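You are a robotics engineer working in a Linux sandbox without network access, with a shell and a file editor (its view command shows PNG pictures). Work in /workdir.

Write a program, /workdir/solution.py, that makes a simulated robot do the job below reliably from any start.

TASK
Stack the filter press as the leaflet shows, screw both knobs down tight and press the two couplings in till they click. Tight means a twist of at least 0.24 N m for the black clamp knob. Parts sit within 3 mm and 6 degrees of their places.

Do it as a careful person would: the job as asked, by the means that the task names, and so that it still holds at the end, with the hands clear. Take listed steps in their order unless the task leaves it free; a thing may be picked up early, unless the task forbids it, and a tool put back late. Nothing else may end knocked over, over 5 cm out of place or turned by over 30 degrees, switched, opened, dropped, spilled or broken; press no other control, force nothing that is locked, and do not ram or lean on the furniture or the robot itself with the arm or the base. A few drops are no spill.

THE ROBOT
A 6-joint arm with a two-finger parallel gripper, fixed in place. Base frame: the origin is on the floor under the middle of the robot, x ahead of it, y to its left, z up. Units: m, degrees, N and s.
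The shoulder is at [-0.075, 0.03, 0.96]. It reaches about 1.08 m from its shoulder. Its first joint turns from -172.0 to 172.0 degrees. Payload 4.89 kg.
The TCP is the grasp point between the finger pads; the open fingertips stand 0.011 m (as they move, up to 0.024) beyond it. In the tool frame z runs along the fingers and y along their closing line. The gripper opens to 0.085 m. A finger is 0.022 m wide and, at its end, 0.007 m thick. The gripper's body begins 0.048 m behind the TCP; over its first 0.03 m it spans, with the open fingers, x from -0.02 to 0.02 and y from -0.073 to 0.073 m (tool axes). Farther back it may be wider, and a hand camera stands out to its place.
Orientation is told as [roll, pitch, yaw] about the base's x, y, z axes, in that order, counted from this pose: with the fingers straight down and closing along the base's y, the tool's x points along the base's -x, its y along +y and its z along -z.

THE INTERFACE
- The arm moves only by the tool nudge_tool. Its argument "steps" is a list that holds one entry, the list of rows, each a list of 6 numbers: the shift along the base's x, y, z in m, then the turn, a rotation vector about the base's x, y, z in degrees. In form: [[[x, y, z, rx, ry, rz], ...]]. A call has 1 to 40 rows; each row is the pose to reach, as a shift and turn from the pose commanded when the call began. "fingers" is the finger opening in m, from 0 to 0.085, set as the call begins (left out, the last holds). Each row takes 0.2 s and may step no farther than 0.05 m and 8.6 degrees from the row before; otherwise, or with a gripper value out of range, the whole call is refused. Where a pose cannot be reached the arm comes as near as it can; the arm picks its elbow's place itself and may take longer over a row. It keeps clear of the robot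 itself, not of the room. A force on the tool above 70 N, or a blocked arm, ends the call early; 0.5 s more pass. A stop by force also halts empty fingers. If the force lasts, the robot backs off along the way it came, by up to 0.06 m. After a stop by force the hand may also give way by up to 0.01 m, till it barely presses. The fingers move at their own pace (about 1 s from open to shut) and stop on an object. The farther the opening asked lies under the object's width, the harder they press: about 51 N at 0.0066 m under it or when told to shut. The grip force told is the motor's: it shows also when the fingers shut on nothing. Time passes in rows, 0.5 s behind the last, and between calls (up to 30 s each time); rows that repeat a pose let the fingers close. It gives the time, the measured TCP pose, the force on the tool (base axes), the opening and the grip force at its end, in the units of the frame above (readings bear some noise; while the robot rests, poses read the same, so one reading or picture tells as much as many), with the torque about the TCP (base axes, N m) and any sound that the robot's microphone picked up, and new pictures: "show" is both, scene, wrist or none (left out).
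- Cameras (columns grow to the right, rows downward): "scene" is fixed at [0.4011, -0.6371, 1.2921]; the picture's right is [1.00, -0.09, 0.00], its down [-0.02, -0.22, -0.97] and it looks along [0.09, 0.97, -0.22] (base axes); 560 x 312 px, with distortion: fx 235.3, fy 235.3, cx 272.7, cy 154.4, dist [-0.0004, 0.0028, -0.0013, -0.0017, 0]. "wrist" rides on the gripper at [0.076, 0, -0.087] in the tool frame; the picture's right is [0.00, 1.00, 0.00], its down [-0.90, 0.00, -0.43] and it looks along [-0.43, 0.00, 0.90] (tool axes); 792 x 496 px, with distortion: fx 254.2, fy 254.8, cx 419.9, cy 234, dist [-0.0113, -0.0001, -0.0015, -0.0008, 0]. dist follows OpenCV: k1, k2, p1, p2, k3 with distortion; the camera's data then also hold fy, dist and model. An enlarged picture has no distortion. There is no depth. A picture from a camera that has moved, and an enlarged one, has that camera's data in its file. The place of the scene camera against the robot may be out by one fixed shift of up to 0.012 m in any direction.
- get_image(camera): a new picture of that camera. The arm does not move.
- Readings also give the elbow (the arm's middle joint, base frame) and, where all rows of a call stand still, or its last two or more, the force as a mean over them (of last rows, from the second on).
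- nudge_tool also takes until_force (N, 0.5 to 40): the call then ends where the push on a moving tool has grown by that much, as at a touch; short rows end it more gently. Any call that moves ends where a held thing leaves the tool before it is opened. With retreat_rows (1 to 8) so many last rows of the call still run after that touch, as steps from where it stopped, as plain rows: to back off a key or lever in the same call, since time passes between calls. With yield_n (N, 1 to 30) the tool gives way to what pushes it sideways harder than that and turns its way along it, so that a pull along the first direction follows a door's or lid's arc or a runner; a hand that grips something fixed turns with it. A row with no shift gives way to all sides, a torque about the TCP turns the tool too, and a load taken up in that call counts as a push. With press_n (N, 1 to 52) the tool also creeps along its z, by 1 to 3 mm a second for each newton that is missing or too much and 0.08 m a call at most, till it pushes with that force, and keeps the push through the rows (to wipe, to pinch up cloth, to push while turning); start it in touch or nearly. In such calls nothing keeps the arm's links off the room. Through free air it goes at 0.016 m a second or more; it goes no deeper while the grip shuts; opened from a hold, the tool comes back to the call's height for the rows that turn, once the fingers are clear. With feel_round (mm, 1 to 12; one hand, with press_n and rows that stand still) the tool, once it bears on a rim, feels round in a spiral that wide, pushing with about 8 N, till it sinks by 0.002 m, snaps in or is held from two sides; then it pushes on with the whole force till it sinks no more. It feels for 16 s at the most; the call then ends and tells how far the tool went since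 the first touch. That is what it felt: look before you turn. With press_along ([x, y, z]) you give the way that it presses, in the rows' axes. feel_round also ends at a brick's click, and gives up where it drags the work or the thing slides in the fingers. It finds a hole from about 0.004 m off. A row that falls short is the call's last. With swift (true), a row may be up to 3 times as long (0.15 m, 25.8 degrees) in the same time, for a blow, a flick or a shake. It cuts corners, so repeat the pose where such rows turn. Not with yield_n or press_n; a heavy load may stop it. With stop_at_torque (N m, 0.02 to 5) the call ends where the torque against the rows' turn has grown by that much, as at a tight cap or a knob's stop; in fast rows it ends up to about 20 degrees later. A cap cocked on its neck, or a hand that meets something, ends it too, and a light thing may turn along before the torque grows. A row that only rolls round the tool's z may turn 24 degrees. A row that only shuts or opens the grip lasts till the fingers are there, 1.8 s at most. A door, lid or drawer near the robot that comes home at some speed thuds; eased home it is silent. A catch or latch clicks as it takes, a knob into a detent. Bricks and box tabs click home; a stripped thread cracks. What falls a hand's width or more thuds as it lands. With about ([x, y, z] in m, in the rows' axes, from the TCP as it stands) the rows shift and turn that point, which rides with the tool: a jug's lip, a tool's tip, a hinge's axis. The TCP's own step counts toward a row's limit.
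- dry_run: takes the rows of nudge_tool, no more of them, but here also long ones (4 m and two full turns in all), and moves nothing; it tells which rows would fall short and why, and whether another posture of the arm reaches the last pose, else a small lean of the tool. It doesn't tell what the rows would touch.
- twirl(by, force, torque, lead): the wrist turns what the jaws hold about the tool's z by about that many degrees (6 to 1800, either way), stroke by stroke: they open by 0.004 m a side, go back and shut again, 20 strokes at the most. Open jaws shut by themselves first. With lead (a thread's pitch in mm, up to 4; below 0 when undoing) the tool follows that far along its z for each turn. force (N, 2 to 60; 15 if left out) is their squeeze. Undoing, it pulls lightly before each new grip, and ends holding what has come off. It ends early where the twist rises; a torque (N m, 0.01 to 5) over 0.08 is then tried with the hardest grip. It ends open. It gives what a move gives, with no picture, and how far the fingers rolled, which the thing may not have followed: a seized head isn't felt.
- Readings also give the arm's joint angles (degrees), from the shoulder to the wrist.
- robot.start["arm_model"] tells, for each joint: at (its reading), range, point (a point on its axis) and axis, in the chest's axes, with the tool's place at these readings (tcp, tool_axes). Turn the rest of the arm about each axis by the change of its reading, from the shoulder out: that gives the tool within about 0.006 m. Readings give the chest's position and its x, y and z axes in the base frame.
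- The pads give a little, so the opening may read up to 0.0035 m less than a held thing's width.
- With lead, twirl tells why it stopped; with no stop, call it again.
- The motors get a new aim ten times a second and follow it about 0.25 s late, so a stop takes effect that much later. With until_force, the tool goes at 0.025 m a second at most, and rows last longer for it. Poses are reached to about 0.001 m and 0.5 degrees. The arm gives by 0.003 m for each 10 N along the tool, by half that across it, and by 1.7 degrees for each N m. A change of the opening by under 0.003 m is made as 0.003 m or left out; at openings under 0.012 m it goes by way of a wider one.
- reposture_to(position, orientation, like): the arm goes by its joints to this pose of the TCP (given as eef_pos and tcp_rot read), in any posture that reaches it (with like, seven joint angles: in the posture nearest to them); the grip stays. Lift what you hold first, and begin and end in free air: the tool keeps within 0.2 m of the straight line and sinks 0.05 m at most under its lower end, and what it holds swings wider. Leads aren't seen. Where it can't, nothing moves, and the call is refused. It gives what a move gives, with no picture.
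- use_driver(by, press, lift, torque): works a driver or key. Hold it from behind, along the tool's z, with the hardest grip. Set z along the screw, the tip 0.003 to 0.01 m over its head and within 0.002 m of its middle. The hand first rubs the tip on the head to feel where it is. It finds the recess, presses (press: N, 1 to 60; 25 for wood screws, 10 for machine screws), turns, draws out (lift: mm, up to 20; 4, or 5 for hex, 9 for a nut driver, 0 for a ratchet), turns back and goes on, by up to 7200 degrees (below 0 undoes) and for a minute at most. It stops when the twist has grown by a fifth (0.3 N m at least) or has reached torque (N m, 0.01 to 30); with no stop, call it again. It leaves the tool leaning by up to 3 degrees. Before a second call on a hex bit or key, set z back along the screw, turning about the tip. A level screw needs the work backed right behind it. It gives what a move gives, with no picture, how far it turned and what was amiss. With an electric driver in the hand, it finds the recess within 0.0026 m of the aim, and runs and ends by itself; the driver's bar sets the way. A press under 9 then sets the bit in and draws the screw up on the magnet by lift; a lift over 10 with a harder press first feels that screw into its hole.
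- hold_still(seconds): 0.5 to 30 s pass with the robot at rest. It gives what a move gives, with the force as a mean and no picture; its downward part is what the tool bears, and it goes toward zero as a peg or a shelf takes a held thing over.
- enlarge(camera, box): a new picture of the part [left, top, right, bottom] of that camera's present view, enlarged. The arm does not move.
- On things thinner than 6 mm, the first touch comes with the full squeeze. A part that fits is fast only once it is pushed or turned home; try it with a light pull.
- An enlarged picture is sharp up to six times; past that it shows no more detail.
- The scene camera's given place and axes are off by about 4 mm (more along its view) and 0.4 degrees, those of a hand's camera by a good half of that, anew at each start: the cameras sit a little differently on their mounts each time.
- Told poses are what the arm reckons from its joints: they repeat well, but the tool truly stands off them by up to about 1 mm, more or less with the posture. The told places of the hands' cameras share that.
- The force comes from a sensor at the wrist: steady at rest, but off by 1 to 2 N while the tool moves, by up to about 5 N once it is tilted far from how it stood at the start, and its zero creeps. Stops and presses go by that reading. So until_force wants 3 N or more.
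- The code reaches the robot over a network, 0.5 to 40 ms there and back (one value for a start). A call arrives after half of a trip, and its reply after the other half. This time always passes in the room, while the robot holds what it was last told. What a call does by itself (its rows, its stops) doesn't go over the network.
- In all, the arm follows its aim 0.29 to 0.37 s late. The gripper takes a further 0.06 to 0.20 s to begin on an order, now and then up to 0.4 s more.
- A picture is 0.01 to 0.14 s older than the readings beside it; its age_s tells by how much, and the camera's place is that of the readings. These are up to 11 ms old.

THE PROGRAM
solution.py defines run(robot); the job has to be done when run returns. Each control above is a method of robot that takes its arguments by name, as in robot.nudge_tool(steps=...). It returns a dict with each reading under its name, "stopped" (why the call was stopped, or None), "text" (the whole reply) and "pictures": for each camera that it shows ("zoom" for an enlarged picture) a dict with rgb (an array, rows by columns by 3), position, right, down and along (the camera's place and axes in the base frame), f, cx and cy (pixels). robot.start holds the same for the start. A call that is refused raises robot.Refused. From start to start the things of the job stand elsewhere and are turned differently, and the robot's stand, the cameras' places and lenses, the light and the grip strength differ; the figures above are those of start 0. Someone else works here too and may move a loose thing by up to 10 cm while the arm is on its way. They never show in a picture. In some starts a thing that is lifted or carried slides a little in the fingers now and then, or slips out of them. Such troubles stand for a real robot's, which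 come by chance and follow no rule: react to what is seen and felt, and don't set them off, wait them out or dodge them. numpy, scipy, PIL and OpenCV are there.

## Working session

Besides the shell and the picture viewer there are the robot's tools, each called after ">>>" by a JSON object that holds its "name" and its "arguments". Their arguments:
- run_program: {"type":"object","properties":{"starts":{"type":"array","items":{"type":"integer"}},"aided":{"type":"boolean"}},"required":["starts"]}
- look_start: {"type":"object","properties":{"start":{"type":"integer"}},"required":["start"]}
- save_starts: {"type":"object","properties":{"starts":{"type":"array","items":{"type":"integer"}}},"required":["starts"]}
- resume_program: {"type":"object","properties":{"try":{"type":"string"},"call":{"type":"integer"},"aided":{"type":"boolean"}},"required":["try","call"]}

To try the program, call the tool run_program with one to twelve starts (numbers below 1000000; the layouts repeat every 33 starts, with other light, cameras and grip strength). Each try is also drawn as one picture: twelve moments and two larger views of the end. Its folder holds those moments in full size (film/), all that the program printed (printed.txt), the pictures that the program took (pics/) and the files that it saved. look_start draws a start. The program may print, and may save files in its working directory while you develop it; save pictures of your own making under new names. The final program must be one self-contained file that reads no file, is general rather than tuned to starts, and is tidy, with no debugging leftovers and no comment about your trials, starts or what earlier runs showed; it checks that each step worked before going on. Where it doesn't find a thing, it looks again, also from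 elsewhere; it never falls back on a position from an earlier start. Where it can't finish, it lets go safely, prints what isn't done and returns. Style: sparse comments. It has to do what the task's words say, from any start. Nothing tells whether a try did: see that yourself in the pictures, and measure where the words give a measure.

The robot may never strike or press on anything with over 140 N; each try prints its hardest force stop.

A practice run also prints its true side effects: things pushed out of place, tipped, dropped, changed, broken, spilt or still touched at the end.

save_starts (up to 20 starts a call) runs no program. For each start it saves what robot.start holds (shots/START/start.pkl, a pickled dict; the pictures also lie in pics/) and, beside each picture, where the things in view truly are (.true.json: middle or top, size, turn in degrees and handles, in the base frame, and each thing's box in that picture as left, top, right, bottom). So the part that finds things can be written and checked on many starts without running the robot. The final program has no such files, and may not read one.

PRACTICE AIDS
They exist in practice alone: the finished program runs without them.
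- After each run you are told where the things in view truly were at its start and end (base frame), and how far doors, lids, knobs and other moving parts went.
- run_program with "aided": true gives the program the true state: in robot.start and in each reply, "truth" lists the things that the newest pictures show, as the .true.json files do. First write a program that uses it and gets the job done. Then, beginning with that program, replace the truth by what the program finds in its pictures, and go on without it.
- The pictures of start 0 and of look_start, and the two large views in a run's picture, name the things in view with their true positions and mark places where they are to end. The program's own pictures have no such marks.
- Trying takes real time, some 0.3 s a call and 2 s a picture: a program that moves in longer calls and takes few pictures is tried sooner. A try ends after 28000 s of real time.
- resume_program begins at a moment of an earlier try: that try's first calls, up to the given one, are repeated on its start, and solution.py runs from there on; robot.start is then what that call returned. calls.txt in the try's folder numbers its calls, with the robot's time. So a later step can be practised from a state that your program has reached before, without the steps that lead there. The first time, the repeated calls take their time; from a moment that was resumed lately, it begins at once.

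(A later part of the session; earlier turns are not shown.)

View /workdir/runs/034_start18/film.png

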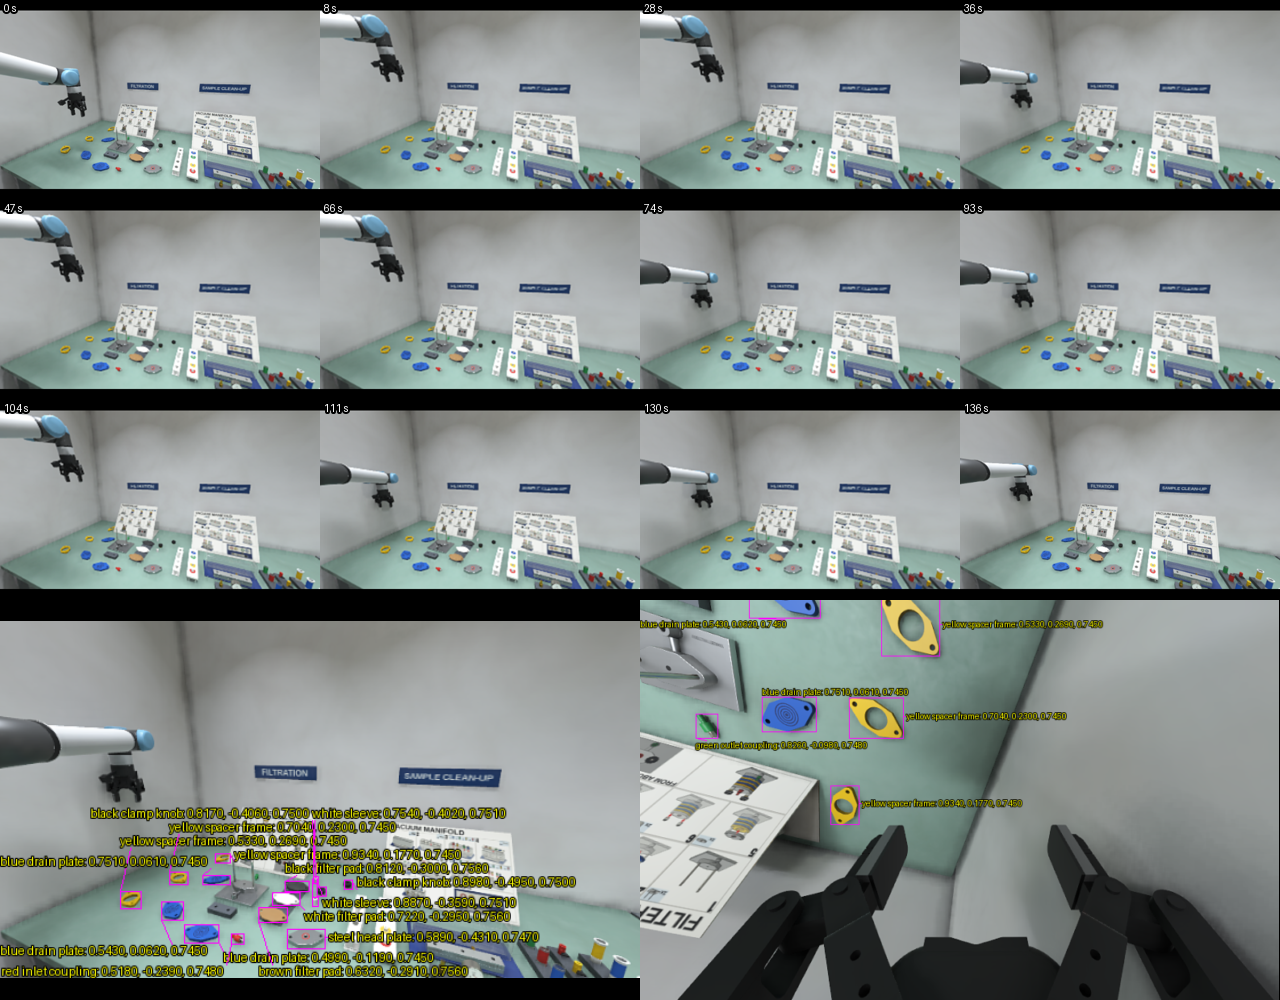

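```bash
cd /workdir && cat src/e_plan.py
```

```text
# ---------------------------------------------------------------- room to move

class Ground:
    """A height map of all that stands on the bench and is not a known thing."""
    CELL = 2 * MM

    def __init__(self, centre, floor):
        self.low, self.floor = centre[:2] - 0.7, floor
        self.heights = np.zeros((699, 699), np.float32)
        self.racks = np.zeros(self.heights.shape, bool)

    def carve(self, views, things, hub):
        """A point is free if the bench top shows behind it in some view."""
        coarse = level_grid(self.low + 2 * MM, self.low + 1.398, self.floor, 3 * self.CELL)
        heights = np.full(coarse.shape[:2], 0.45, np.float32)
        for height in np.arange(0, 0.16, 0.012):
            for view in views:
                open_ = heights > height
                points = coarse[open_] + height * UP
                free = view.sees(points) & view.is_colour('bench', points)
                heights[open_] = np.where(free, height, heights[open_])
        heights = np.minimum(heights, np.maximum(0.02, 2 * norm((coarse - hub)[..., :2], axis=-1) - 0.9))
        self.heights = np.kron(cv2.medianBlur(np.float32(heights), 3), np.ones((3, 3), np.float32))
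        for thing in things:
            cloud = thing.cloud
            margin = 14 * MM + min(cloud[:, 2].max() - self.floor, 20 * MM)
            near = np.zeros(self.heights.shape, np.uint8)
            self.fill(near, cloud, 1)
            near = cv2.dilate(near, self.disc(margin)) > 0
            if thing.kind in PADS and cloud[:, 2].min() - self.floor > 6 * MM:
                self.racks |= near & (self.heights > 0)
            self.heights[near] = 0
        self.heights[self.racks] = 0.1 * MM

    def cells(self, points):
        cells = np.round((points[..., :2] - self.low) / self.CELL).astype(int)
        return tuple(np.clip(cells, 0, len(self.heights) - 1).T)

    def disc(self, radius):
        return cv2.getStructuringElement(cv2.MORPH_ELLIPSE, (2 * round(radius / self.CELL) + 1,) * 2)

    def fill(self, image, points, value):
        corners = hull(16 * (points[:, 1::-1] - self.low[::-1]) / self.CELL)
        cv2.fillConvexPoly(image, np.int32(np.round(corners)), value, shift=4)


class Room:
    """The ground with known things on it, widened by several margins."""
    MARGINS = (14 * MM, 8 * MM, 4 * MM, 2 * MM, 0.9 * MM)

    def __init__(self, ground, things):
        self.ground, self.heights = ground, ground.heights.copy()
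        for thing in things:
            axis = thing.pose[:3, 2]
            for corners, bottom, top in thing.kind.solid.prisms:
                points = apply(thing.pose, np.r_[spots(corners / MM, bottom / MM),
                                                 spots(corners / MM, top / MM)])
                inside = np.zeros(self.heights.shape, np.uint8)
                ground.fill(inside, points, 1)
                cells = np.nonzero(inside)
                height = np.full(len(cells[0]), points[:, 2].max())
                if axis[2] > 0.2:
                    offsets = np.c_[cells] * ground.CELL + ground.low - points[-1, :2]
                    height = np.minimum(height, points[-1, 2] - offsets @ axis[:2] / axis[2])
                self.heights[cells] = np.maximum(self.heights[cells], height - ground.floor)
        self.layers = [ground.floor - 3 * MM
                       + cv2.dilate(self.heights + (self.heights > 0) * np.float32(3 * MM + margin / 2),
                                    ground.disc(margin)) for margin in self.MARGINS]

    def clearance(self, points):
        cells = self.ground.cells(points)
        return next((margin for margin, layer in zip(self.MARGINS, self.layers)
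                     if (points[:, 2] > layer[cells]).all()), 0.0)

    def open_places(self, radius):
        free = cv2.distanceTransform(np.uint8(self.heights == 0), cv2.DIST_L2, 5)
        cells = np.argwhere(free[::12, ::12] * self.ground.CELL > radius) * 12
        return np.c_[cells * self.ground.CELL + self.ground.low, np.full(len(cells), self.ground.floor)]


def lifted(arm, pose, level):
    """The way from a pose up to a level: straight up as far as that goes, then drawing in."""
    way = [pose]
    while way[0][2, 3] < level - 1 * MM:
        higher = nudged(way[0], min(0.02, level - way[0][2, 3]) * UP)
        if not arm.reaches(higher):
            break
        way[0] = higher
    outward = heading(bearing(pose[:3, 3] - arm.hub))
    outward *= np.sign(0.7 - norm((pose[:3, 3] - arm.hub)[:2]))
    for shift in np.arange(0.02, 0.2, 0.02) if way[0][2, 3] < level - 1 * MM else ():
        drawn_in = nudged(pose, (level - pose[2, 3]) * UP + shift * outward)
        if arm.reaches(drawn_in):
            return way + [drawn_in]
    return way


def plan_route(arm, room, start, goal, opening, load):
    """The lowest clear way across, from straight above start to straight above goal."""
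    def clearance(pose):
        return room.clearance(np.r_[arm.body(pose, opening), apply(pose, load)])

    def clear(stations, margin):
        return all(clearance(pose) >= margin for a, b in zip(stations, stations[1:])
                   for pose in arm.sweep(a, b, 0.008))

    lowest = max(start[2, 3], goal[2, 3])
    levels = np.r_[lowest, np.arange(lowest + 0.03, room.ground.floor + 0.42, 0.03)]
    for margin, level in product(Room.MARGINS, levels):
        up, down = lifted(arm, start, level), lifted(arm, goal, level)[::-1]
        if (clear([up[-1], down[0]], margin) and clear(up, min(margin, clearance(start)))
                and clear(down, min(margin, clearance(goal)))):
            return up + down + [goal]
    raise Trouble('there is no clear way for the arm')


# ---------------------------------------------------------------- grasps

LEANS = np.arange(-37.5, 53, 3.75) * DEG


@dataclass
class Grasp:
    pose: np.ndarray
    up: np.ndarray   # the side from which the hand comes
    width: float
    opening: float
    height: float    # of the fingertips over the part's underside
    direct: bool     # the part can go into the press as it is then held
    cost: float


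def plate_holds(thing, lift):
    """Ways to take a plate: point, azimuth, width, fingertip height, range of direct leans, cost."""
    kind, middle = thing.kind, thing.middle
    shallow = 0.0 if kind in PADS else 1.5 * MM
    deep = np.clip(1.5 * MM - lift, -9 * MM, shallow)
    direct = (0, 15 * DEG if kind in PADS else 0)
    for height in np.linspace(deep, shallow, 1 + int((shallow - deep) / (4 * MM))):
        cost = 700 * (height - deep)
        for axis in bearing(thing.pose[:3, 0]) + np.array([0, np.pi]):
            yield middle, axis, kind.width, height, direct, cost
            for side in (-1, 1):
                across = axis + side * 31.2 * DEG
                for shift in (0, -8 * MM, 8 * MM):
                    point = middle + shift * heading(across)
                    yield point, across, 68.6 * MM, height, None, cost + 2.5 + 100 * abs(shift)
                if kind is YELLOW:
                    end = middle + 38 * MM * heading(axis)
                    yield end, axis + side * 90 * DEG, 36 * MM, height, None, cost + 5


def round_holds(thing):
    """The same for a sleeve, knob or coupling."""
    kind, middle, proper = thing.kind, thing.middle, thing.askew < 10 * DEG
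    if abs(thing.pose[2, 2]) < 0.95:
        axis = bearing(thing.pose[:3, 2])
        body = apply(thing.pose, 0.54 * kind.height * UP)
        yield body, axis + np.pi, kind.width, 1.5 * MM, (45 * DEG, 45 * DEG) if proper else None, 0
        yield middle, axis, kind.width, 1.5 * MM, None, 0
        for side in (-90 * DEG, 90 * DEG) if proper else ():
            yield middle, axis + side, kind.height, 1.5 * MM, None, 4
    else:
        height = 0.36 * kind.height if thing.pose[2, 2] > 0 else 1.5 * MM
        for i in range(24):
            on_a_point = kind is KNOB and i % 2 == 0
            azimuth = bearing(thing.pose[:3, 0]) + i * 15 * DEG
            yield middle, azimuth, kind.width, height, (0, 0) if proper else None, 4 * on_a_point


def resting_lean(held, tilt):
    """The hand's lean that brings a held part nearest to a tilt, and by how much it falls short."""
    leans = np.arange(LEANS[0], LEANS[-1] + 3 * DEG, 0.5 * DEG)
    upward = held.pose[0, 2] * np.sin(leans) - held.pose[2, 2] * np.cos(leans)
    errors = np.abs(np.arccos(np.clip(upward, -1, 1)) - tilt)
    best = np.argmin(errors + 0.02 * np.abs(leans))
    return leans[best], errors[best]


def plan_grasp(arm, room, thing, direct_only=False, failed=()):
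    """The best grasp that the arm reaches without touching anything else, or None."""
    kind, options = thing.kind, []
    level = thing.tilted_to(0) if kind.form == 'plate' else thing
    tilt, underside = thing.pose @ inv(level.pose), level.cloud[:, 2].min()
    holds = plate_holds(level, underside - room.ground.floor) if kind.form == 'plate' else round_holds(level)
    for (point, azimuth, width, height, leans, cost), lean in product(holds, LEANS):
        direct = leans is not None and leans[0] - DEG < lean < leans[1] + DEG
        if direct_only and not direct:
            continue
        tip = fingertip(width)
        back = tip - 11 * MM * min(1, abs(np.tan(lean)))
        position = point - back * np.sin(lean) * heading(azimuth)
        position[2] = underside + height + tip * np.cos(lean) + 11 * MM * abs(np.sin(lean))
        pose = tilt @ tool_pose(position, azimuth, lean)
        rights_it = resting_lean(thing.carried(inv(pose)), kind.tilt)[1] < max(5 * DEG, thing.askew - 85 * DEG)
        if rights_it and arm.reaches(pose) and arm.reaches(nudged(pose, 0.05 * UP)):
            _, _, elbow, _, _, roll = arm.joints(pose)
            cost += abs(lean) / (15 * DEG) + abs(roll) / 8 + max(0, 25 * DEG - elbow) * 5
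            cost += 12 * (not direct) + 3 * (lean < -31 * DEG)
            cost += 8 * sum(norm(other[:3, 3] - pose[:3, 3]) < 8 * MM
                            and norm(turn_between(other, pose)) < 12 * DEG for other in failed)
            for gap, squeeze in ((16 * MM, 0), (8 * MM, 2)):
                opening = min(width + gap, WIDE_OPEN)
                options.append(Grasp(pose, tilt[:3, 2], width, opening, height, direct, cost + squeeze))
    best = None
    for grasp in sorted(options, key=lambda grasp: grasp.cost):
        if best and best.cost <= grasp.cost:
            break
        clearance = room.clearance(arm.body(grasp.pose, grasp.opening))
        if clearance:
            grasp.cost += 0.03 / clearance - 2
            if best is None or grasp.cost < best.cost:
                best = grasp
    return best


def plan_rest(arm, room, held, near):
    """The hand's pose over a free place from which the held part can be taken well, and that place."""
    kind = held.kind
    proper = resting_lean(held, kind.tilt)[1] < 30 * DEG
    tilt = kind.tilt if proper else 90 * DEG
    hand = tool_pose((0, 0, 0), 0, resting_lean(held, tilt)[0])
    part = held.carried(hand).tilted_to(tilt)
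    foot = frame(-np.r_[part.middle[:2], part.cloud[:, 2].min()])
    hand, part = foot @ hand, part.carried(foot)
    drop = max(0, 1 * MM - apply(hand, hand_cloud(round(arm.opening / MM)))[:, 2].min())
    options = []
    for place in room.open_places(norm(part.cloud[:, :2], axis=1).max() + 0.035):
        radius = norm((place - arm.hub)[:2])
        if 0.48 < radius < 0.86:
            options.append((norm(place - near[:3, 3]) + 2 * max(0, radius - 0.78), *place))
    for _, *place in sorted(options)[:120]:
        moves = [frame(place, yaw * UP) for yaw in np.arange(0, 360, 20) * DEG]
        for move in sorted(moves, key=lambda move: norm(turn_between(near, move @ hand))):
            tool = nudged(move @ hand, drop * UP)
            if (arm.reaches(tool) and arm.reaches(nudged(tool, 0.05 * UP))
                    and abs(arm.joints(tool)[5]) < 165 * DEG
                    and room.clearance(arm.body(tool, arm.opening)) >= 14 * MM):
                again = plan_grasp(arm, room, part.carried(move), direct_only=proper)
                if again and again.cost < (4 if proper else 17):
                    return tool, part.carried(move)
    raise Trouble(f'there is no free place for the {kind.name}')
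```

```bash
cd /workdir && cat src/c_vision.py
```

```text
# ---------------------------------------------------------------- vision

def fingertip(opening):
    """How far the fingertips stand beyond the TCP."""
    return np.sqrt(0.0575 ** 2 - (opening / 2 - 0.0055) ** 2) - 0.033


class View:
    """A picture of the hand camera; mount is the camera's pose in tool axes."""

    def __init__(self, picture, tool, opening, mount):
        self.tool, self.opening, self.load = tool, opening, []
        self.focal = np.array([picture['f'], picture.get('fy', picture['f'])])
        self.centre = np.array([picture['cx'], picture['cy']]) - 0.5
        self.distortion = picture.get('dist', np.zeros(5))
        self.remount(mount)
        self.image = cv2.GaussianBlur(np.float32(picture['rgb']), (0, 0), 0.8)
        self.size = np.array(self.image.shape[1::-1])
        self.tone = self.bench_tone()

    def remount(self, mount):
        self.camera = self.tool @ mount
        self.eye = self.camera[:3, 3]

    def in_tool_axes(self):
        view = copy(self)
        view.tool, view.load = frame(), []
        view.remount(inv(self.tool) @ self.camera)
        return view

    @staticmethod
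    def tones(rgb):
        red, green, blue = np.moveaxis(np.log(rgb + 4), -1, 0)
        return np.stack([red - green, blue - green, green], -1)

    def bench_tone(self):
        """The bench top is the largest pale green area."""
        tones = self.tones(cv2.blur(self.image, (4, 4))[:self.size[1] * 6 // 10:4, ::4]).reshape(-1, 3)
        pale = tones[(np.abs(tones[:, :2] + 0.1) < 0.2).all(1) & (tones[:, 2] > 3.8)]
        if len(pale) < 100:
            return np.median(tones, 0)
        tone = np.median(pale[np.argsort(pale[:, 0] + pale[:, 1])[:len(pale) // 6]], 0)
        for _ in range(4):
            distance = norm(pale[:, :2] - tone[:2], axis=1)
            tone = np.median(pale[distance <= max(0.05, distance.min())], 0)
        return tone

    def project(self, points):
        local = (points - self.eye) @ self.camera[:3, :3]
        depth = np.maximum(local[..., 2], 0.01)
        x, y = np.clip(local[..., 0] / depth, -2, 2), np.clip(local[..., 1] / depth, -2, 2)
        k1, k2, p1, p2, k3 = self.distortion
        r2 = x * x + y * y
        k = 1 + r2 * (k1 + r2 * (k2 + r2 * k3))
        bent = [x * k + 2 * p1 * x * y + p2 * (r2 + 2 * x * x),
                y * k + 2 * p2 * x * y + p1 * (r2 + 2 * y * y)]
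        return np.stack(bent, -1) * self.focal + self.centre

    def sees(self, points, blockers=()):
        pixels = self.project(points)
        seen = ((pixels > 3) & (pixels < self.size - 4)).all(-1)
        seen &= (points - self.eye) @ self.camera[:3, 2] > 0.03
        back, tip = inv(self.tool), fingertip(self.opening)
        eye, local = apply(back, self.eye), apply(back, points)
        for x in (12 * MM, 0, -12 * MM):
            part = (eye[0] - x) / np.maximum(eye[0] - local[..., 0], 1e-6)
            y, z = (eye[i] + part * (local[..., i] - eye[i]) for i in (1, 2))
            beside = np.abs(y) - self.opening / 2
            finger = (beside > -1 * MM) & (beside < 16 * MM + 0.8 * (tip - z)) & (z < tip + 2 * MM)
            seen &= ~((part < 1) & (finger | (z < np.minimum(np.abs(y) / 2 - 44 * MM, -30 * MM))))
        for blocker in [*self.load, *blockers]:
            seen[seen] = ~blocker.hides(points[seen], self.eye)
        return seen

    def sample(self, pixels):
        count = pixels.size // 2
        grid = np.resize(np.float32(pixels), (count // 256 + 1, 256, 2))
        colours = cv2.remap(self.image, grid, None, cv2.INTER_LINEAR, None, cv2.BORDER_REPLICATE)
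        return colours.reshape(-1, 3)[:count].reshape(*pixels.shape[:-1], 3)

    def is_colour(self, colour, points, shaded=False):
        tones = self.tones(self.sample(self.project(points))) - self.tone
        low, high = COLOURS[colour]
        return ((tones > low) & (tones < high))[..., :2 if shaded else 3].all(-1)

    def edge_offsets(self, points, tangents, reach):
        """How far the nearest edge lies from each point, and the way in which that counts."""
        pixels = self.project(points)
        slopes = np.stack([self.project(points + axis) - pixels for axis in np.eye(3) * 1e-5], -1)
        along = np.einsum('nij,nj->ni', slopes, tangents)
        along /= norm(along, axis=1)[:, None] + 1e-12
        across = along[:, ::-1] * [1, -1]
        way = np.einsum('nij,ni->nj', slopes, across) / 1e-5
        scale = norm(way, axis=1) + 1e-9
        span = np.clip(reach * np.median(scale), 1.5, 30)
        steps = np.arange(-int(2 * span) - 3, int(2 * span) + 4) / 2
        line = pixels[:, None] + steps[:, None] * across[:, None]
        profile = sum(self.sample(line + k * along[:, None]) for k in (-1.2, 0, 1.2)) / 3
        slope = norm(profile[:, 2:] - profile[:, :-2], axis=2)
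        before, here, after, steps = slope[:, :-2], slope[:, 1:-1], slope[:, 2:], steps[2:-2]
        merit = np.sqrt(here) * np.exp(-(steps / span) ** 2)
        merit *= (here >= after) & (here > before) & (here > 4)
        best = np.arange(len(points)), merit.argmax(1)
        bend = np.minimum(before[best] - 2 * here[best] + after[best], -1e-6)
        offsets = steps[best[1]] + 0.25 * (before[best] - after[best]) / bend
        noise = np.hypot(0.15 * MM, 0.45 / scale)
        return np.where(merit[best] > 0, offsets / scale, 1.0), way / scale[:, None], noise


FLAT = np.array([20 * MM, 20 * MM, 0, 0, 0, 20 * DEG])
LEVEL = np.array([20 * MM, 20 * MM, 10 * MM, 0, 0, 20 * DEG])
FREE = np.array([8 * MM, 8 * MM, 8 * MM, 15 * DEG, 15 * DEG, 15 * DEG])
HELD = np.array([5 * MM, 1 * MM, 5 * MM, 1 * DEG, 8 * DEG, 1.5 * DEG])


def fit(thing, views, slack, reach=3 * MM, blockers=(), mount=None):
    """Moves the thing's edges onto those in the views; a given mount is adjusted with it."""
    pose, total = thing.pose, np.zeros(12)
    slack = np.r_[slack, np.repeat([6 * MM, 0.6 * DEG], 3) * (mount is not None)]
    free = slack > 0
    for reach in np.geomspace(reach, 0.8 * MM, 4 + 2 * int(reach > 5 * MM)):
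        rows, offsets, noises = [], [], []
        for view in views:
            points, tangents = thing.kind.solid.edges(apply(inv(pose), view.eye))
            points, tangents = apply(pose, points), tangents @ pose[:3, :3].T
            seen = view.sees(points, blockers)
            if seen.sum() < 0.25 * len(seen):
                continue
            points, axes = points[seen], view.camera[:3, :3]
            offset, way, noise = view.edge_offsets(points, tangents[seen], reach)
            rows.append(np.c_[way, np.cross(points - pose[:3, 3], way),
                              -way @ axes, -np.cross(points - view.eye, way) @ axes])
            offsets.append(offset)
            noises.append(noise)
        if not rows:
            return Thing(thing.kind, thing.pose)
        noise = np.concatenate(noises)
        rows, offset = np.vstack(rows)[:, free] / noise[:, None], np.concatenate(offsets) / noise
        prior, change = 9 / slack[free] ** 2, np.zeros(12)
        for i in range(7):
            width = np.maximum(1.5, reach * 0.7 ** i / noise)
            weighted = rows.T / (1 + ((offset - rows @ change[free]) / width) ** 2) ** 2
            change[free] = np.linalg.solve(weighted @ rows + np.diag(prior),
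                                           weighted @ offset - prior * total[free])
        total += change
        pose = nudged(pose, change[:3], change[3:6])
        if mount is not None:
            mount[:] = mount @ frame(change[6:9], change[9:])
            for view in views:
                view.remount(mount)
    return Thing(thing.kind, pose, np.mean(np.abs(offset - rows @ change[free]) < 1.8))


def coloured_right(thing, views, blockers=(), shaded=False):
    for colour, points in thing.kind.probes:
        points = apply(thing.pose, points)
        votes = np.concatenate([view.is_colour(colour, points, shaded)[view.sees(points, blockers)]
                                for view in views])
        if len(votes) < len(points) / 2 or votes.mean() < 0.55:
            return False
    return True


def level_grid(low, high, level, cell):
    x, y = np.meshgrid(np.arange(low[0], high[0], cell), np.arange(low[1], high[1], cell),
                       indexing='ij')
    return np.stack([x, y, np.full(x.shape, level)], -1)


def patches(view, kind, centre, half, level, blockers):
    """The areas near centre that have the kind's colour and are not too broad for it."""
    grid = level_grid(centre - half, centre + half, level, 3 * MM)
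    mask = np.uint8(view.is_colour(kind.probes[0][0], grid))
    broad = np.ones((int(2.2 * kind.width / (3 * MM)) | 1,) * 2)
    mask = cv2.morphologyEx(mask, cv2.MORPH_TOPHAT, broad, borderValue=0)
    mask = ndimage.binary_opening(mask, np.ones((2, 2)))
    mask &= norm(grid - view.eye, axis=-1) < 2.6 * (view.eye[2] - level)
    mask[mask] = view.sees(grid[mask], blockers)
    labels, _ = ndimage.label(mask, np.ones((3, 3)))
    areas = [grid[box][labels[box] == i + 1] for i, box in enumerate(ndimage.find_objects(labels))]
    return [area for area in areas if len(area) * (3 * MM) ** 2 > 0.1 * kind.width ** 2]


def edge_field(view, grid):
    """The direction of edges as a doubled angle, so that their sign does not count."""
    image = view.sample(view.project(grid))
    field = ((cv2.Sobel(image, -1, 0, 1) + 1j * cv2.Sobel(image, -1, 1, 0)) ** 2).sum(-1)
    field *= view.sees(grid) / (np.abs(field) + 60 ** 2)
    return cv2.GaussianBlur(np.float32(np.dstack([field.real, field.imag])), (0, 0), 0.8)


def search(view, kind, centre, half, floor, blockers=()):
    """Likely poses of a kind near centre: its outline is slid over the areas of its colour."""
    found = []
    for rest, level, span in kind.rests:
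        points, tangents = kind.solid.edges(apply(inv(rest), 3 * UP))
        points, tangents = apply(rest, points), tangents @ rest[:3, :3].T
        near = (np.abs(points[:, 2] - level - 4 * MM) < 5 * MM) & (np.abs(tangents[:, 2]) < 0.5)
        radius = norm(points[near, :2], axis=1).max()
        cell = np.clip(radius / 22, 1 * MM, 3.5 * MM)
        margin = int(radius / cell) + 2
        yaws = bearing(centre) + np.arange(-span / 2, span / 2, 2.4 * cell / radius)
        templates = np.zeros((len(yaws), 2 * margin + 1, 2 * margin + 1, 2), np.float32)
        for template, yaw in zip(templates, yaws):
            at = np.round(apply(frame(turn=yaw * UP), points[near])[:, :2] / cell).astype(int)
            twice = 2 * (bearing(tangents[near].T) + yaw)
            np.add.at(template, tuple(at.T + margin), -np.c_[np.cos(twice), np.sin(twice)] / len(at))
        for area in patches(view, kind, centre, half, floor + level, blockers):
            border = (margin + 6) * cell
            grid = level_grid(area.min(0) - border, area.max(0) + border, floor + level, cell)
            field = edge_field(view, grid)
            scores = [cv2.matchTemplate(field, template, cv2.TM_CCORR) for template in templates]
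            best, turn = np.max(scores, 0), np.argmax(scores, 0)
            peaks = (best == ndimage.maximum_filter(best, max(5, margin // 2))) & (best > 0.14)
            for i, j in np.argwhere(peaks):
                place = grid[i + margin, j + margin] - level * UP
                found.append(Thing(kind, frame(place, yaws[turn[i, j]] * UP) @ rest, best[i, j]))
    found.sort(key=lambda thing: -thing.quality)
    return list(islice((thing for thing in found if coloured_right(thing, [view], blockers)), 6))


def recognise(kind, count, views, centre, half, floor, blockers=(), lifts=(0, 13 * MM)):
    """Up to count things of a kind near centre, on the floor or lifted off it."""
    guesses = [(guess, view.eye) for view in views
               for guess in search(view, kind, centre, half, floor + np.mean(lifts), blockers)]
    tried, found, slack = [], [], LEVEL if len(views) > 1 else FLAT
    for guess, eye in sorted(guesses, key=lambda pair: -pair[0].quality):
        ray = guess.middle - eye
        for lift in lifts:
            start = Thing(kind, nudged(guess.pose, ray / ray[2] * (lift - np.mean(lifts))))
            if any(start.same_as(other, 3 * MM) for other in tried):
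                continue
            thing = fit(start, views, slack, 4 * MM + 2 * kind.solid.step, blockers)
            tried += [start, thing]
            play = 4 * MM + kind.solid.step
            resting = -play < thing.cloud[:, 2].min() - floor < max(lifts) + play
            if thing.quality > kind.match and resting and coloured_right(thing, views, blockers):
                rivals = [old for old in found if norm((old.middle - thing.middle)[:2]) < 0.9 * kind.width]
                if all(old.quality < thing.quality for old in rivals):
                    found = [old for old in found if old not in rivals] + [thing]
        if sum(thing.quality > 0.82 for thing in found) >= count:
            break
    return sorted(found, key=lambda thing: -thing.quality)[:count]


def rummage(kind, views, centre, floor, known):
    """The best match for a part that lies tilted, overturned or on top of something, or None."""
    guesses, stubby = [], kind.form in ('sleeve', 'knob')
    for view, lift in product(views, np.arange(0, 0.17, 0.012)):
        half = 0.55 if lift < 0.03 else 0.14
        if stubby:
            areas = patches(view, kind, centre, half, floor + lift + kind.width / 2, known)
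            guesses += [Thing(kind, frame(area.mean(0) - kind.height / 2 * UP), 1.0) for area in areas]
        else:
            guesses += search(view, kind, centre, half, floor + lift, known)
    guesses = [guess for guess in guesses if not any(guess.same_as(other, 12 * MM) for other in known)]
    middles = np.reshape([guess.middle for guess in guesses], (-1, 3))
    near = np.exp(-(norm(middles[:, None] - middles, axis=2) / (8 * MM)) ** 2)
    support = near @ [guess.quality for guess in guesses]
    tilts = (45, 90, 135, 175) if kind is KNOB else (90,) if stubby else (18, 36)
    turns = [0 * UP] + [tilt * DEG * heading(way) for tilt in tilts for way in np.arange(8) * 45 * DEG]
    best, mark = None, kind.match + 0.15
    for _ in range(min(12, len(guesses))):
        guess = guesses[support.argmax()]
        support *= 1 - near[support.argmax()] ** 0.2
        for turn in turns:
            thing = fit(guess.turned(turn), views, FREE, 8 * MM, known)
            if thing.quality > mark - 0.15:
                thing = fit(thing, views, FREE, 3 * MM, known)
            if (thing.quality > mark and thing.cloud[:, 2].min() > floor - 4 * MM
                    and coloured_right(thing, views, known, shaded=True) and not any(map(thing.overlaps, known))):
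                best, mark = thing, thing.quality
        if mark > 0.85:
            break
    return best
```

```bash
cd /workdir && cat src/b_parts.py; cat src/a_geometry.py
```

```text
# ---------------------------------------------------------------- the parts

# Bounds on log red/green, log blue/green and log green, each less that of the bench top.
COLOURS = {
    'bench': ((-0.07, -0.07, -1.2), (0.07, 0.07, 0.6)),
    'blue': ((-2.0, 0.33, -2.0), (0.15, 2.0, 1.0)),
    'yellow': ((0.08, -4.0, -1.0), (0.6, -0.55, 1.0)),
    'brown': ((0.27, -0.52, -1.0), (0.62, -0.16, 0.6)),
    'red': ((0.55, -0.3, -3.0), (4.0, 0.5, 0.5)),
    'pink': ((0.26, -0.15, -3.0), (4.0, 0.4, 1.0)),
    'green': ((-3.0, -1.5, -2.0), (-0.14, -0.14, 0.6)),
    'white': ((0.05, -0.02, -0.2), (0.25, 0.22, 2.0)),
    'steel': ((0.05, -0.02, -0.7), (0.25, 0.22, 2.0)),
    'black': ((0.06, -0.03, -4.0), (0.26, 0.22, -0.25)),
}
ROD_Y, ROD_TOP, PLATEN_TOP, SOCKET_X, SOCKET_TOP, STEM = 45, 154, 36, -60, 32, 12
PLATE = hull(np.r_[rectangle(-20, 20, -28, 28), circle(11, ROD_Y), circle(11, -ROD_Y)])
STAR = circle(1, corners=24) * np.tile([[18.0], [15.6]], (12, 1))


@dataclass(eq=False)
class Kind:
    name: str
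    form: str
    solid: Solid
    probes: list     # (colour, points) that tell it from its look-alikes
    rests: list      # ways to lie on the bench: pose, height of its outline, range of its turn
    height: float = 0.0
    width: float = 0.0
    match: float = 0.55    # the share of its edges that has to show

    @property
    def tilt(self):
        """How far its axis is from upright when it lies as it should."""
        return np.arccos(self.rests[0][0][2, 2])


def spots(outline, z):
    return np.c_[outline, np.full(len(outline), z)] * MM


def lying(radius, length):
    pose = frame((-length / 2 * MM, 0, radius * MM), (0, 90 * DEG, 0))
    return [(frame(turn=yaw * UP) @ pose, radius * MM, 180 * DEG) for yaw in (0, np.pi)]


def plate(name, colour, height, middle=None, rings=()):
    holes = [circle(4.8, ROD_Y), circle(4.8, -ROD_Y)] + [circle(r) for r in rings]
    solid = Solid([(PLATE, 0, height)], [(hole, height) for hole in holes], 2.5)
    face = np.r_[circle(4, 31, corners=6), circle(4, -31, corners=6)]
    probes = [(colour, spots(face, height))]
    if middle:
        probes.append((middle, spots(circle(10.5, corners=8), height)))
    rests = [(frame(), height * MM, 180 * DEG)]
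    return Kind(name, 'plate', solid, probes, rests, height * MM, 56 * MM)


def coupling(name, colour):
    barbs = [(circle(5), z) for z in (34, 38, 42)]
    solid = Solid([(circle(4.5), 0.3, STEM), (circle(8), STEM + 0.2, 29.5), (circle(4.2), 29.5, 46)],
                  barbs + [(circle(2.7), 46)], 1.2)
    probes = [(colour, spots(circle(6.5, corners=8), 24)), (colour, spots(circle(3.4, corners=6), 40))]
    return Kind(name, 'coupling', solid, probes, lying(8, 42), 46 * MM, 16 * MM, 0.48)


def press_part(prisms, marks=()):
    foot = [(rectangle(-74.5, 50, -84, 84), 0, 12), (circle(10.5, SOCKET_X), 12, SOCKET_TOP)]
    solid = Solid(foot + prisms, [(circle(5.6, SOCKET_X), SOCKET_TOP), *marks], 3.0)
    probes = [('steel', spots(np.r_[circle(12, -40, 60, 6), circle(12, -40, -60, 6)], 12))]
    return Kind('press', 'press', solid, probes, [(frame(), 12 * MM, 180 * DEG)], width=120 * MM)


BLUE = plate('blue plate', 'blue', 10)
YELLOW = plate('yellow frame', 'yellow', 10, rings=[22])
WHITE_PAD = plate('white pad', 'white', 4, 'white')
BLACK_PAD = plate('black pad', 'black', 4, 'black')
BROWN_PAD = plate('brown pad', 'brown', 4, 'brown')
HEAD = plate('head plate', 'steel', 14, 'pink', rings=[5, 9, 12])
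SLEEVE = Kind('sleeve', 'sleeve', Solid([(circle(9), 0, 22)], [(circle(5.5), z) for z in (0, 22)], 1.2),
              [('white', spots(circle(7, corners=8), 20.5))],
              [(frame(), 22 * MM, 1 * DEG)], 22 * MM, 18 * MM)
KNOB = Kind('knob', 'knob',
            Solid([(circle(10), 0, 8), (STAR, 8, 21)], [(circle(4.5), z) for z in (0, 21)], 1.5),
            [('black', spots(circle(10, corners=8), 18))],
            [(frame(), 21 * MM, 30 * DEG)], 21 * MM, 35 * MM)
GREEN = coupling('green coupling', 'green')
RED = coupling('red coupling', 'red')
BASE = press_part([])
PRESS = press_part([(PLATE[:, ::-1], 12, PLATEN_TOP), (circle(4, 0, ROD_Y), PLATEN_TOP, ROD_TOP),
                    (circle(4, 0, -ROD_Y), PLATEN_TOP, ROD_TOP)], [(circle(3.85), PLATEN_TOP)])
LEAFLET = Kind('leaflet', 'leaflet', Solid([(rectangle(0, 300, -210, 210), 0, 3)], step=10),
               [('steel', spots(rectangle(8, 110, -195, 195), 3))],
               [(frame((0, 0, 2 * MM), (0, -60 * DEG, 0)), 3 * MM, 120 * DEG)], width=420 * MM)

PADS = [WHITE_PAD, BLACK_PAD, BROWN_PAD]
STACK = [BLUE, WHITE_PAD, YELLOW, BLUE, BLACK_PAD, YELLOW, BLUE, BROWN_PAD, YELLOW, HEAD]
RECIPE = STACK + [SLEEVE, SLEEVE, KNOB, KNOB, GREEN, RED]


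def seat_in_press(step):
    kind = RECIPE[step]
    level = PLATEN_TOP * MM + sum(part.height for part in STACK[:step])
    if kind.form == 'plate':
        return frame(level * UP, 90 * DEG * UP)
    if kind is GREEN:
        return frame(np.array([SOCKET_X, 0, SOCKET_TOP - STEM]) * MM)
    if kind is RED:
        return frame((level - STEM * MM) * UP)
    return frame((0, (-1) ** step * ROD_Y * MM, level + SLEEVE.height * (kind is KNOB)))


@dataclass(eq=False)
class Thing:
    kind: Kind
    pose: np.ndarray
    quality: float = 0.0

    @property
    def cloud(self):
        return apply(self.pose, self.kind.solid.cloud)

    @property
    def middle(self):
        return apply(self.pose, self.kind.height / 2 * UP)

    @property
    def tilt(self):
        return np.arccos(np.clip(self.pose[2, 2], -1, 1))

    @property
    def askew(self):
        return abs(self.tilt - self.kind.tilt)

    def turned(self, turn):
        return self.carried(frame(self.middle, turn) @ frame(-self.middle))

    def tilted_to(self, tilt):
        return self.turned((tilt - self.tilt) * heading(bearing(self.pose[:3, 2]) + 90 * DEG))

    def carried(self, pose):
        return Thing(self.kind, pose @ self.pose, self.quality)

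    def same_as(self, other, tolerance):
        if norm(self.middle - other.middle) > tolerance:
            return False
        gaps = norm(self.cloud[::8, None] - other.cloud, axis=2).min(1)
        return gaps.max() < tolerance + self.kind.solid.step / 2

    def overlaps(self, other):
        core = np.vstack([self.middle + share * (self.cloud - self.middle) for share in (0.2, 0.45, 0.65)])
        local = apply(inv(other.pose), core)
        return any((local @ faces[:, :3].T + faces[:, 3] < -0.7 * MM).all(1).any()
                   for faces in other.kind.solid.faces)

    def hides(self, points, eye):
        back = inv(self.pose)
        return self.kind.solid.hides(apply(back, points), apply(back, eye))


"""Assembles the filter press: the stack, two sleeves, two knobs and two couplings."""
from copy import copy
from dataclasses import dataclass
from functools import lru_cache
from itertools import islice, product

import cv2
import numpy as np
from scipy import ndimage
from scipy.spatial.transform import Rotation

MM = 1e-3
DEG = np.pi / 180
UP = np.array([0.0, 0.0, 1.0])
inv, norm = np.linalg.inv, np.linalg.norm


class Trouble(Exception):
    """A step went wrong; it may be tried again."""


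# ---------------------------------------------------------------- geometry

def heading(angle):
    return np.array([np.cos(angle), np.sin(angle), 0.0])


def bearing(vector):
    return np.arctan2(vector[1], vector[0])


def wrap(angle, period=2 * np.pi):
    return (angle + period / 2) % period - period / 2


def frame(origin=(0, 0, 0), turn=(0, 0, 0)):
    pose = np.eye(4)
    pose[:3, :3] = cv2.Rodrigues(np.array(turn, float))[0]
    pose[:3, 3] = origin
    return pose


def turn_between(a, b):
    return Rotation.from_matrix(b[:3, :3] @ a[:3, :3].T).as_rotvec()


def nudged(pose, shift=(0, 0, 0), turn=(0, 0, 0)):
    """The pose shifted and turned about its own origin, in base axes."""
    return frame(pose[:3, 3] + shift, turn) @ frame(-pose[:3, 3]) @ pose


def apply(pose, points):
    return np.asarray(points) @ pose[:3, :3].T + pose[:3, 3]


def tool_pose(position, azimuth, lean=0.0):
    """The camera stands out towards azimuth; the fingers lean that way from straight down."""
    return frame(position, azimuth * UP) @ frame(turn=(0, -lean, 0)) @ np.diag([1.0, -1, -1, 1])


def circle(radius, x=0, y=0, corners=32):
    angle = np.arange(corners) * 2 * np.pi / corners
    return np.c_[x + radius * np.cos(angle), y + radius * np.sin(angle)]


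def rectangle(x0, x1, y0, y1):
    return np.array([[x0, y0], [x1, y0], [x1, y1], [x0, y1]], float)


def hull(outline):
    return outline[cv2.convexHull(np.float32(outline), returnPoints=False)[:, 0]]


def trace(outline, height, step):
    """Evenly spaced points and tangents along a closed outline."""
    sides = np.roll(outline, -1, 0) - outline
    lengths = norm(sides, axis=1)
    ends = np.cumsum(lengths)
    count = max(12, int(ends[-1] / step))
    way = (np.arange(count) + 0.5) * ends[-1] / count
    side = np.searchsorted(ends, way)
    tangents = sides[side] / lengths[side, None]
    points = outline[side] + (way - ends[side] + lengths[side])[:, None] * tangents
    return np.c_[points, np.full(count, height)], np.c_[tangents, np.zeros(count)]


class Solid:
    """Prisms (outline, bottom, top) along z with flat marks (outline, height) on them, in mm."""

    def __init__(self, prisms, marks=(), step=2.0):
        self.step = step * MM
        self.prisms, self.faces = [], []
        for outline, bottom, top in prisms:
            corners = hull(outline) * MM
            sides = np.roll(corners, -1, 0) - corners
            normals = np.c_[sides[:, 1], -sides[:, 0]] / norm(sides, axis=1)[:, None]
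            walls = np.c_[normals, np.zeros(len(sides)), -(normals * corners).sum(1)]
            self.prisms.append((corners, bottom * MM, top * MM))
            self.faces.append(np.r_[walls, [[0, 0, -1, bottom * MM], [0, 0, 1, -top * MM]]])
        rims = [(outline, z) for outline, *ends in prisms for z in ends] + list(marks)
        self.rims = [trace(outline * MM, z * MM, self.step) for outline, z in rims]
        self.cloud = np.vstack([points for points, _ in self.rims])

    def hides(self, points, eye):
        hidden = np.zeros(len(points), bool)
        for faces in self.faces:
            a = points @ faces[:, :3].T + faces[:, 3] + 0.2 * MM
            b = faces[:, :3] @ eye + faces[:, 3] + 0.2 * MM
            crossing = a / np.where(a == b, 1e-12, a - b)
            enter = np.where(a > 0, np.where(b > 0, 2, crossing), 0).max(1)
            leave = np.where((a <= 0) & (b > 0), crossing, 1).min(1)
            hidden |= enter < leave
        return hidden

    def edges(self, eye):
        """Points and tangents of the edges that show from eye."""
        pieces = list(self.rims)
        for (corners, bottom, top), faces in zip(self.prisms, self.faces):
            facing = faces[:-2, :3] @ eye + faces[:-2, 3] > 0
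            heights = np.arange(bottom + self.step / 2, top, self.step)
            upright = np.tile(UP, (len(heights), 1))
            for corner in corners[facing != np.roll(facing, 1)]:
                pieces.append((np.r_[corner, 0] + heights[:, None] * UP, upright))
        points, tangents = map(np.vstack, zip(*pieces))
        shown = ~self.hides(points, eye)
        return points[shown], tangents[shown]
```

```bash
cd /workdir && cat tmp/dbg.py | head -90; cat tmp/tr.sh; head -c 2500 runs/034_start17/log.txt
```

```text
# ======== practice logging (not part of the final file)
import pickle, time, os, traceback, sys
np.set_printoptions(precision=2, suppress=True, linewidth=200)
NAMES={'blue drain plate':BLUE,'yellow spacer frame':YELLOW,'white filter pad':WHITE_PAD,'black filter pad':BLACK_PAD,'brown filter pad':BROWN_PAD,'steel head plate':HEAD,'white sleeve':SLEEVE,'black clamp knob':KNOB,'red inlet coupling':RED,'green outlet coupling':GREEN}
LOG=open('log.txt','w'); SAVE=True; VERBOSE=False
def log(*a): print(*a,file=LOG,flush=True)
class Spy:
    def __init__(s,robot): s.r=robot; s.start=robot.start; s.Refused=robot.Refused; s.n=0; s.truth=[]; s.recent=[]; s.seen=[]; s.surveyed=[]; s.t=0; s.pic=None; s.job=None
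    def __getattr__(s,name):
        def call(**kw):
            r=getattr(s.r,name)(**kw); s.n+=1; s.t=r.get('t',s.t)
            if r.get('truth'):
                s.truth=r['truth']; s.recent=(s.recent+[s.truth])[-6:]; s.seen=list({(u['name'],tuple(u['centre'])):{k:v for k,v in u.items() if k in('name','centre','size','yaw','turn','tilt')} for T in s.recent for u in T if u['name'] in NAMES and 'centre' in u}.values())
            if name in('get_image','enlarge'): s.pic=(s.n,next(iter(r['pictures'].values())))
            heard=[l for l in r['text'].split('\n') if 'heard' in l]
            if r.get('stopped') or heard or VERBOSE and 'eef_pos' in r or name=='twirl' or 'out of reach' in r['text']:
                log(f'      #{s.n} {name} stop={str(r.get("stopped"))[:70]} {heard} p={r["eef_pos"]} F={r["ft_force"]} open={r["opening"]}', [l for l in r['text'].split('\n') if 'roll' in l or 'turn' in l] if name=='twirl' else '')
            return r
        return call
def terr(job,t):
    c=[(norm(np.array(u['centre'])-t.middle),u) for u in job.robot.truth if NAMES.get(u['name']) is t.kind and 'centre' in u]
    if not c: return ''
    u=min(c,key=lambda x:x[0])[1]; return f"err {(t.middle-u['centre'])*1e3}"
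def wrapm(name,after=None):
    f=getattr(Job,name)
    def g(self,*a,**k):
        before=dict(held=self.held,press=self.press,t0=time.process_time())
        r=f(self,*a,**k)
        log(f'#{self.robot.n} t{self.robot.t:.0f} s{self.step} {name}', after(self,r,before,*a) if after else '')
        return r
    setattr(Job,name,g)
def missing(j):
    known=j.loose+j.assembly()[1:]; j.robot.surveyed=j.robot.seen
    return ''.join(f"\n   UNKNOWN {u}" for u in j.robot.seen if not any(t.kind is NAMES[u['name']] and norm(t.middle-u['centre'])<0.005 for t in known))
def delta(a,b): return f'd={(b[:3,3]-a[:3,3])*1e3} r={turn_between(a,b)/DEG}'
wrapm('calibrate',lambda j,r,b:f'floor {j.floor:.4f} mount {j.arm.mount[:3,3]*1e3}')
wrapm('survey',lambda j,r,b:f'cpu {time.process_time()-b["t0"]:.0f} leaflets {[round(float(l.quality),2) for l in j.leaflets]} loose {len(j.loose)}/{len(RECIPE)-j.step} '+' '.join(f'{t.kind.name[:3]}{t.quality:.2f}' for t in j.loose)+missing(j))
wrapm('pick_up',lambda j,r,b,t:f'{t.kind.name} direct={r} opening={j.arm.opening} F={j.arm.reply["grasp_force"]} lean={np.degrees(np.arccos(-j.arm.aim[2,2])):.0f} askew={t.askew/DEG:.0f}')
wrapm('lower',lambda j,r,b,g,*_:f'short {r*1e3:.1f} F={j.arm.force} {delta(g,j.arm.pose)}')
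for m in ('put_down','insert','tighten','retighten'): wrapm(m)
for m in ('click_in','plug_in','set_on_thread'): wrapm(m,lambda j,r,*_:r)
wrapm('sight',lambda j,r,b,seat:(f'q{r.quality:.2f} off {(r.middle-seat.middle)*1e3} '+terr(j,r) if r else 'NONE')+' seat '+terr(j,seat))
wrapm('bear_down',lambda j,r,b,u,f,d:f'{f} push {j.arm.force-u}')
_strays=Job.find_strays
def find_strays(j):
    m=j.missing(); t0=time.process_time()
    if m: pickle.dump(dict(views=[(v.image.astype(np.float16),v.tool,v.opening,v.focal,v.centre,v.distortion) for v in j.views],mount=j.arm.mount,missing=[k.name for k in m],truth=j.robot.surveyed),open(f'stray{j.robot.n:04d}.pkl','wb')); checkpoint(j)
    r=_strays(j)
    if m: log(f'#{j.robot.n} STRAYS missing {[k.name for k in m]} cpu {time.process_time()-t0:.0f}',[f'{t.kind.name} q{t.quality:.2f} tilt {t.tilt/DEG:.0f} at {t.middle*1e3} '+min((f"err {(t.middle-u['centre'])*1e3} true tilt {u['tilt']}" for u in j.robot.surveyed if NAMES[u['name']] is t.kind and norm(t.middle-u['centre'])<0.02),default='FALSE') for t in r])
    return r
Job.find_strays=find_strays
def held_after(j,r,b):
    if SAVE: pickle.dump((j.robot.pic[1],j.arm.pose,j.arm.opening,j.arm.mount,j.held.kind.name,b['held'].pose,j.held.pose,j.robot.truth),open(f'held{j.robot.n:04d}.pkl','wb'))
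    return f'{j.held.kind.name} q{j.held.quality:.2f} {delta(b["held"].pose,j.held.pose)} '+terr(j,j.held.carried(j.arm.pose))
wrapm('measure_held',held_after)
_measure=Job.measure
def measure(self,thing,view,slack,blockers,reach=3*MM):
    r=_measure(self,thing,view,slack,blockers,reach)
    if r is None or SAVE>1: pickle.dump((self.robot.pic[1],self.arm.pose,self.arm.opening,self.arm.mount,thing.kind.name,thing.pose,[(b.kind.name,b.pose) for b in blockers],self.robot.truth,view.image.astype(np.uint8),None,view.focal,view.centre,view.distortion),open(f'meas{self.robot.n:04d}.pkl','wb'))
    log(f'#{self.robot.n}   measure {thing.kind.name}', 'NONE' if r is None else f'q{r.quality:.2f} {delta(thing.pose,r.pose)} '+terr(self,r))
    return r
Job.measure=measure
KINDS={k.name:k for k in RECIPE+[PRESS,LEAFLET]}
def pack(t): return t and (t.kind.name,t.pose,t.quality)
def unpack(t): return t and Thing(KINDS[t[0]],t[1],t[2])
def checkpoint(j):
    g=j.ground
    if not g: return
    pickle.dump(dict(floor=j.floor,mount=j.arm.mount,aim=j.arm.aim,step=j.step,press=pack(j.press),leaflets=[pack(t) for t in j.leaflets],loose=[pack(t) for t in j.loose],held=pack(j.held),ground=(g.low,g.floor,g.heights.astype(np.float16),g.racks),placed=pack(j.placed),n=j.robot.n,start={k:j.robot.start[k] for k in ('arm_model','chest position')}),open(f'state{j.robot.n:04d}.pkl','wb'))
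def hook(name):
    f=getattr(Job,name)
    def g(self,*a):
        checkpoint(self); log(f'--- #{self.robot.n} {name} {self.step} {RECIPE[self.step].name}')
        try: return f(self,*a)
        except Trouble as e: log('TROUBLE',e); raise
    setattr(Job,name,g)
hook('fit_next'); hook('take_stock')
RESUME=None
def resume(spy,f,first):
    d=pickle.load(open(f,'rb')); real=spy.start; spy.start=dict(real,**d['start'],pictures={'wrist':dict(right=[1,0,0],down=[0,1,0],along=[0,0,1],position=[0,0,0])})
    j=Job(spy); spy.n=d['n']; j.floor=d['floor']; j.arm.mount=d['mount']; j.arm.aim=d['aim']; j.step=d['step']; j.press=unpack(d['press']); j.held=unpack(d['held'])
    j.leaflets=[unpack(t) for t in d['leaflets']]; j.loose=[unpack(t) for t in d['loose']]; g=j.ground=Ground(np.zeros(3),0); g.low,g.floor,h,*r=d['ground']; g.heights=np.float32(h)[:699,:699]; g.racks=r[0] if r else g.racks; j.placed=unpack(d.get('placed'))
    first(j)
def onward(j):
    f=j.take_stock
    def skip(): j.take_stock=f
    j.take_stock=skip; j.work(); j.withdraw()
def stock(j): j.work(); j.withdraw()
#!/bin/bash
# tr.sh run_start before : show context of troubles
grep -v "changed by as much" /workdir/runs/$1/log.txt | grep -B${2:-4} -A${3:-0} "TROUBLE\|UNKNOWN\|passed its limit\|Traceback" | cut -c1-${4:-190} | sed 's/nudge_tool //; s/; the commanded pose.*\(\[\|p=\)/ &/'
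--- #0 take_stock 0 blue plate
      #4 nudge_tool stop=None [] p=[0.141, -0.4543, 1.2476] F=[-0.3, 0.0, -0.4] open=0.0851 
TROUBLE a pose was out of reach
--- #4 take_stock 0 blue plate
      #8 nudge_tool stop=None [] p=[0.141, -0.4544, 1.2474] F=[-0.1, 0.3, 0.0] open=0.0851 
TROUBLE a pose was out of reach
--- #8 take_stock 0 blue plate
      #12 nudge_tool stop=None [] p=[0.1411, -0.4544, 1.2474] F=[-0.2, 0.3, -0.1] open=0.0851 
TROUBLE a pose was out of reach
--- #12 take_stock 0 blue plate
      #16 nudge_tool stop=None [] p=[0.141, -0.4544, 1.2474] F=[-0.3, 0.1, -0.4] open=0.0851 
TROUBLE a pose was out of reach
--- #16 take_stock 0 blue plate
      #20 nudge_tool stop=None [] p=[0.1411, -0.4544, 1.2474] F=[-0.2, 0.1, -0.5] open=0.0851 
TROUBLE a pose was out of reach
--- #20 take_stock 0 blue plate
      #24 nudge_tool stop=None [] p=[0.1411, -0.4544, 1.2474] F=[0.1, 0.0, -0.3] open=0.0851 
TROUBLE a pose was out of reach
--- #24 take_stock 0 blue plate
      #28 nudge_tool stop=None [] p=[0.1411, -0.4544, 1.2474] F=[0.1, 0.0, -0.3] open=0.0851 
TROUBLE a pose was out of reach
end 32 41.1 37.201454401016235
```

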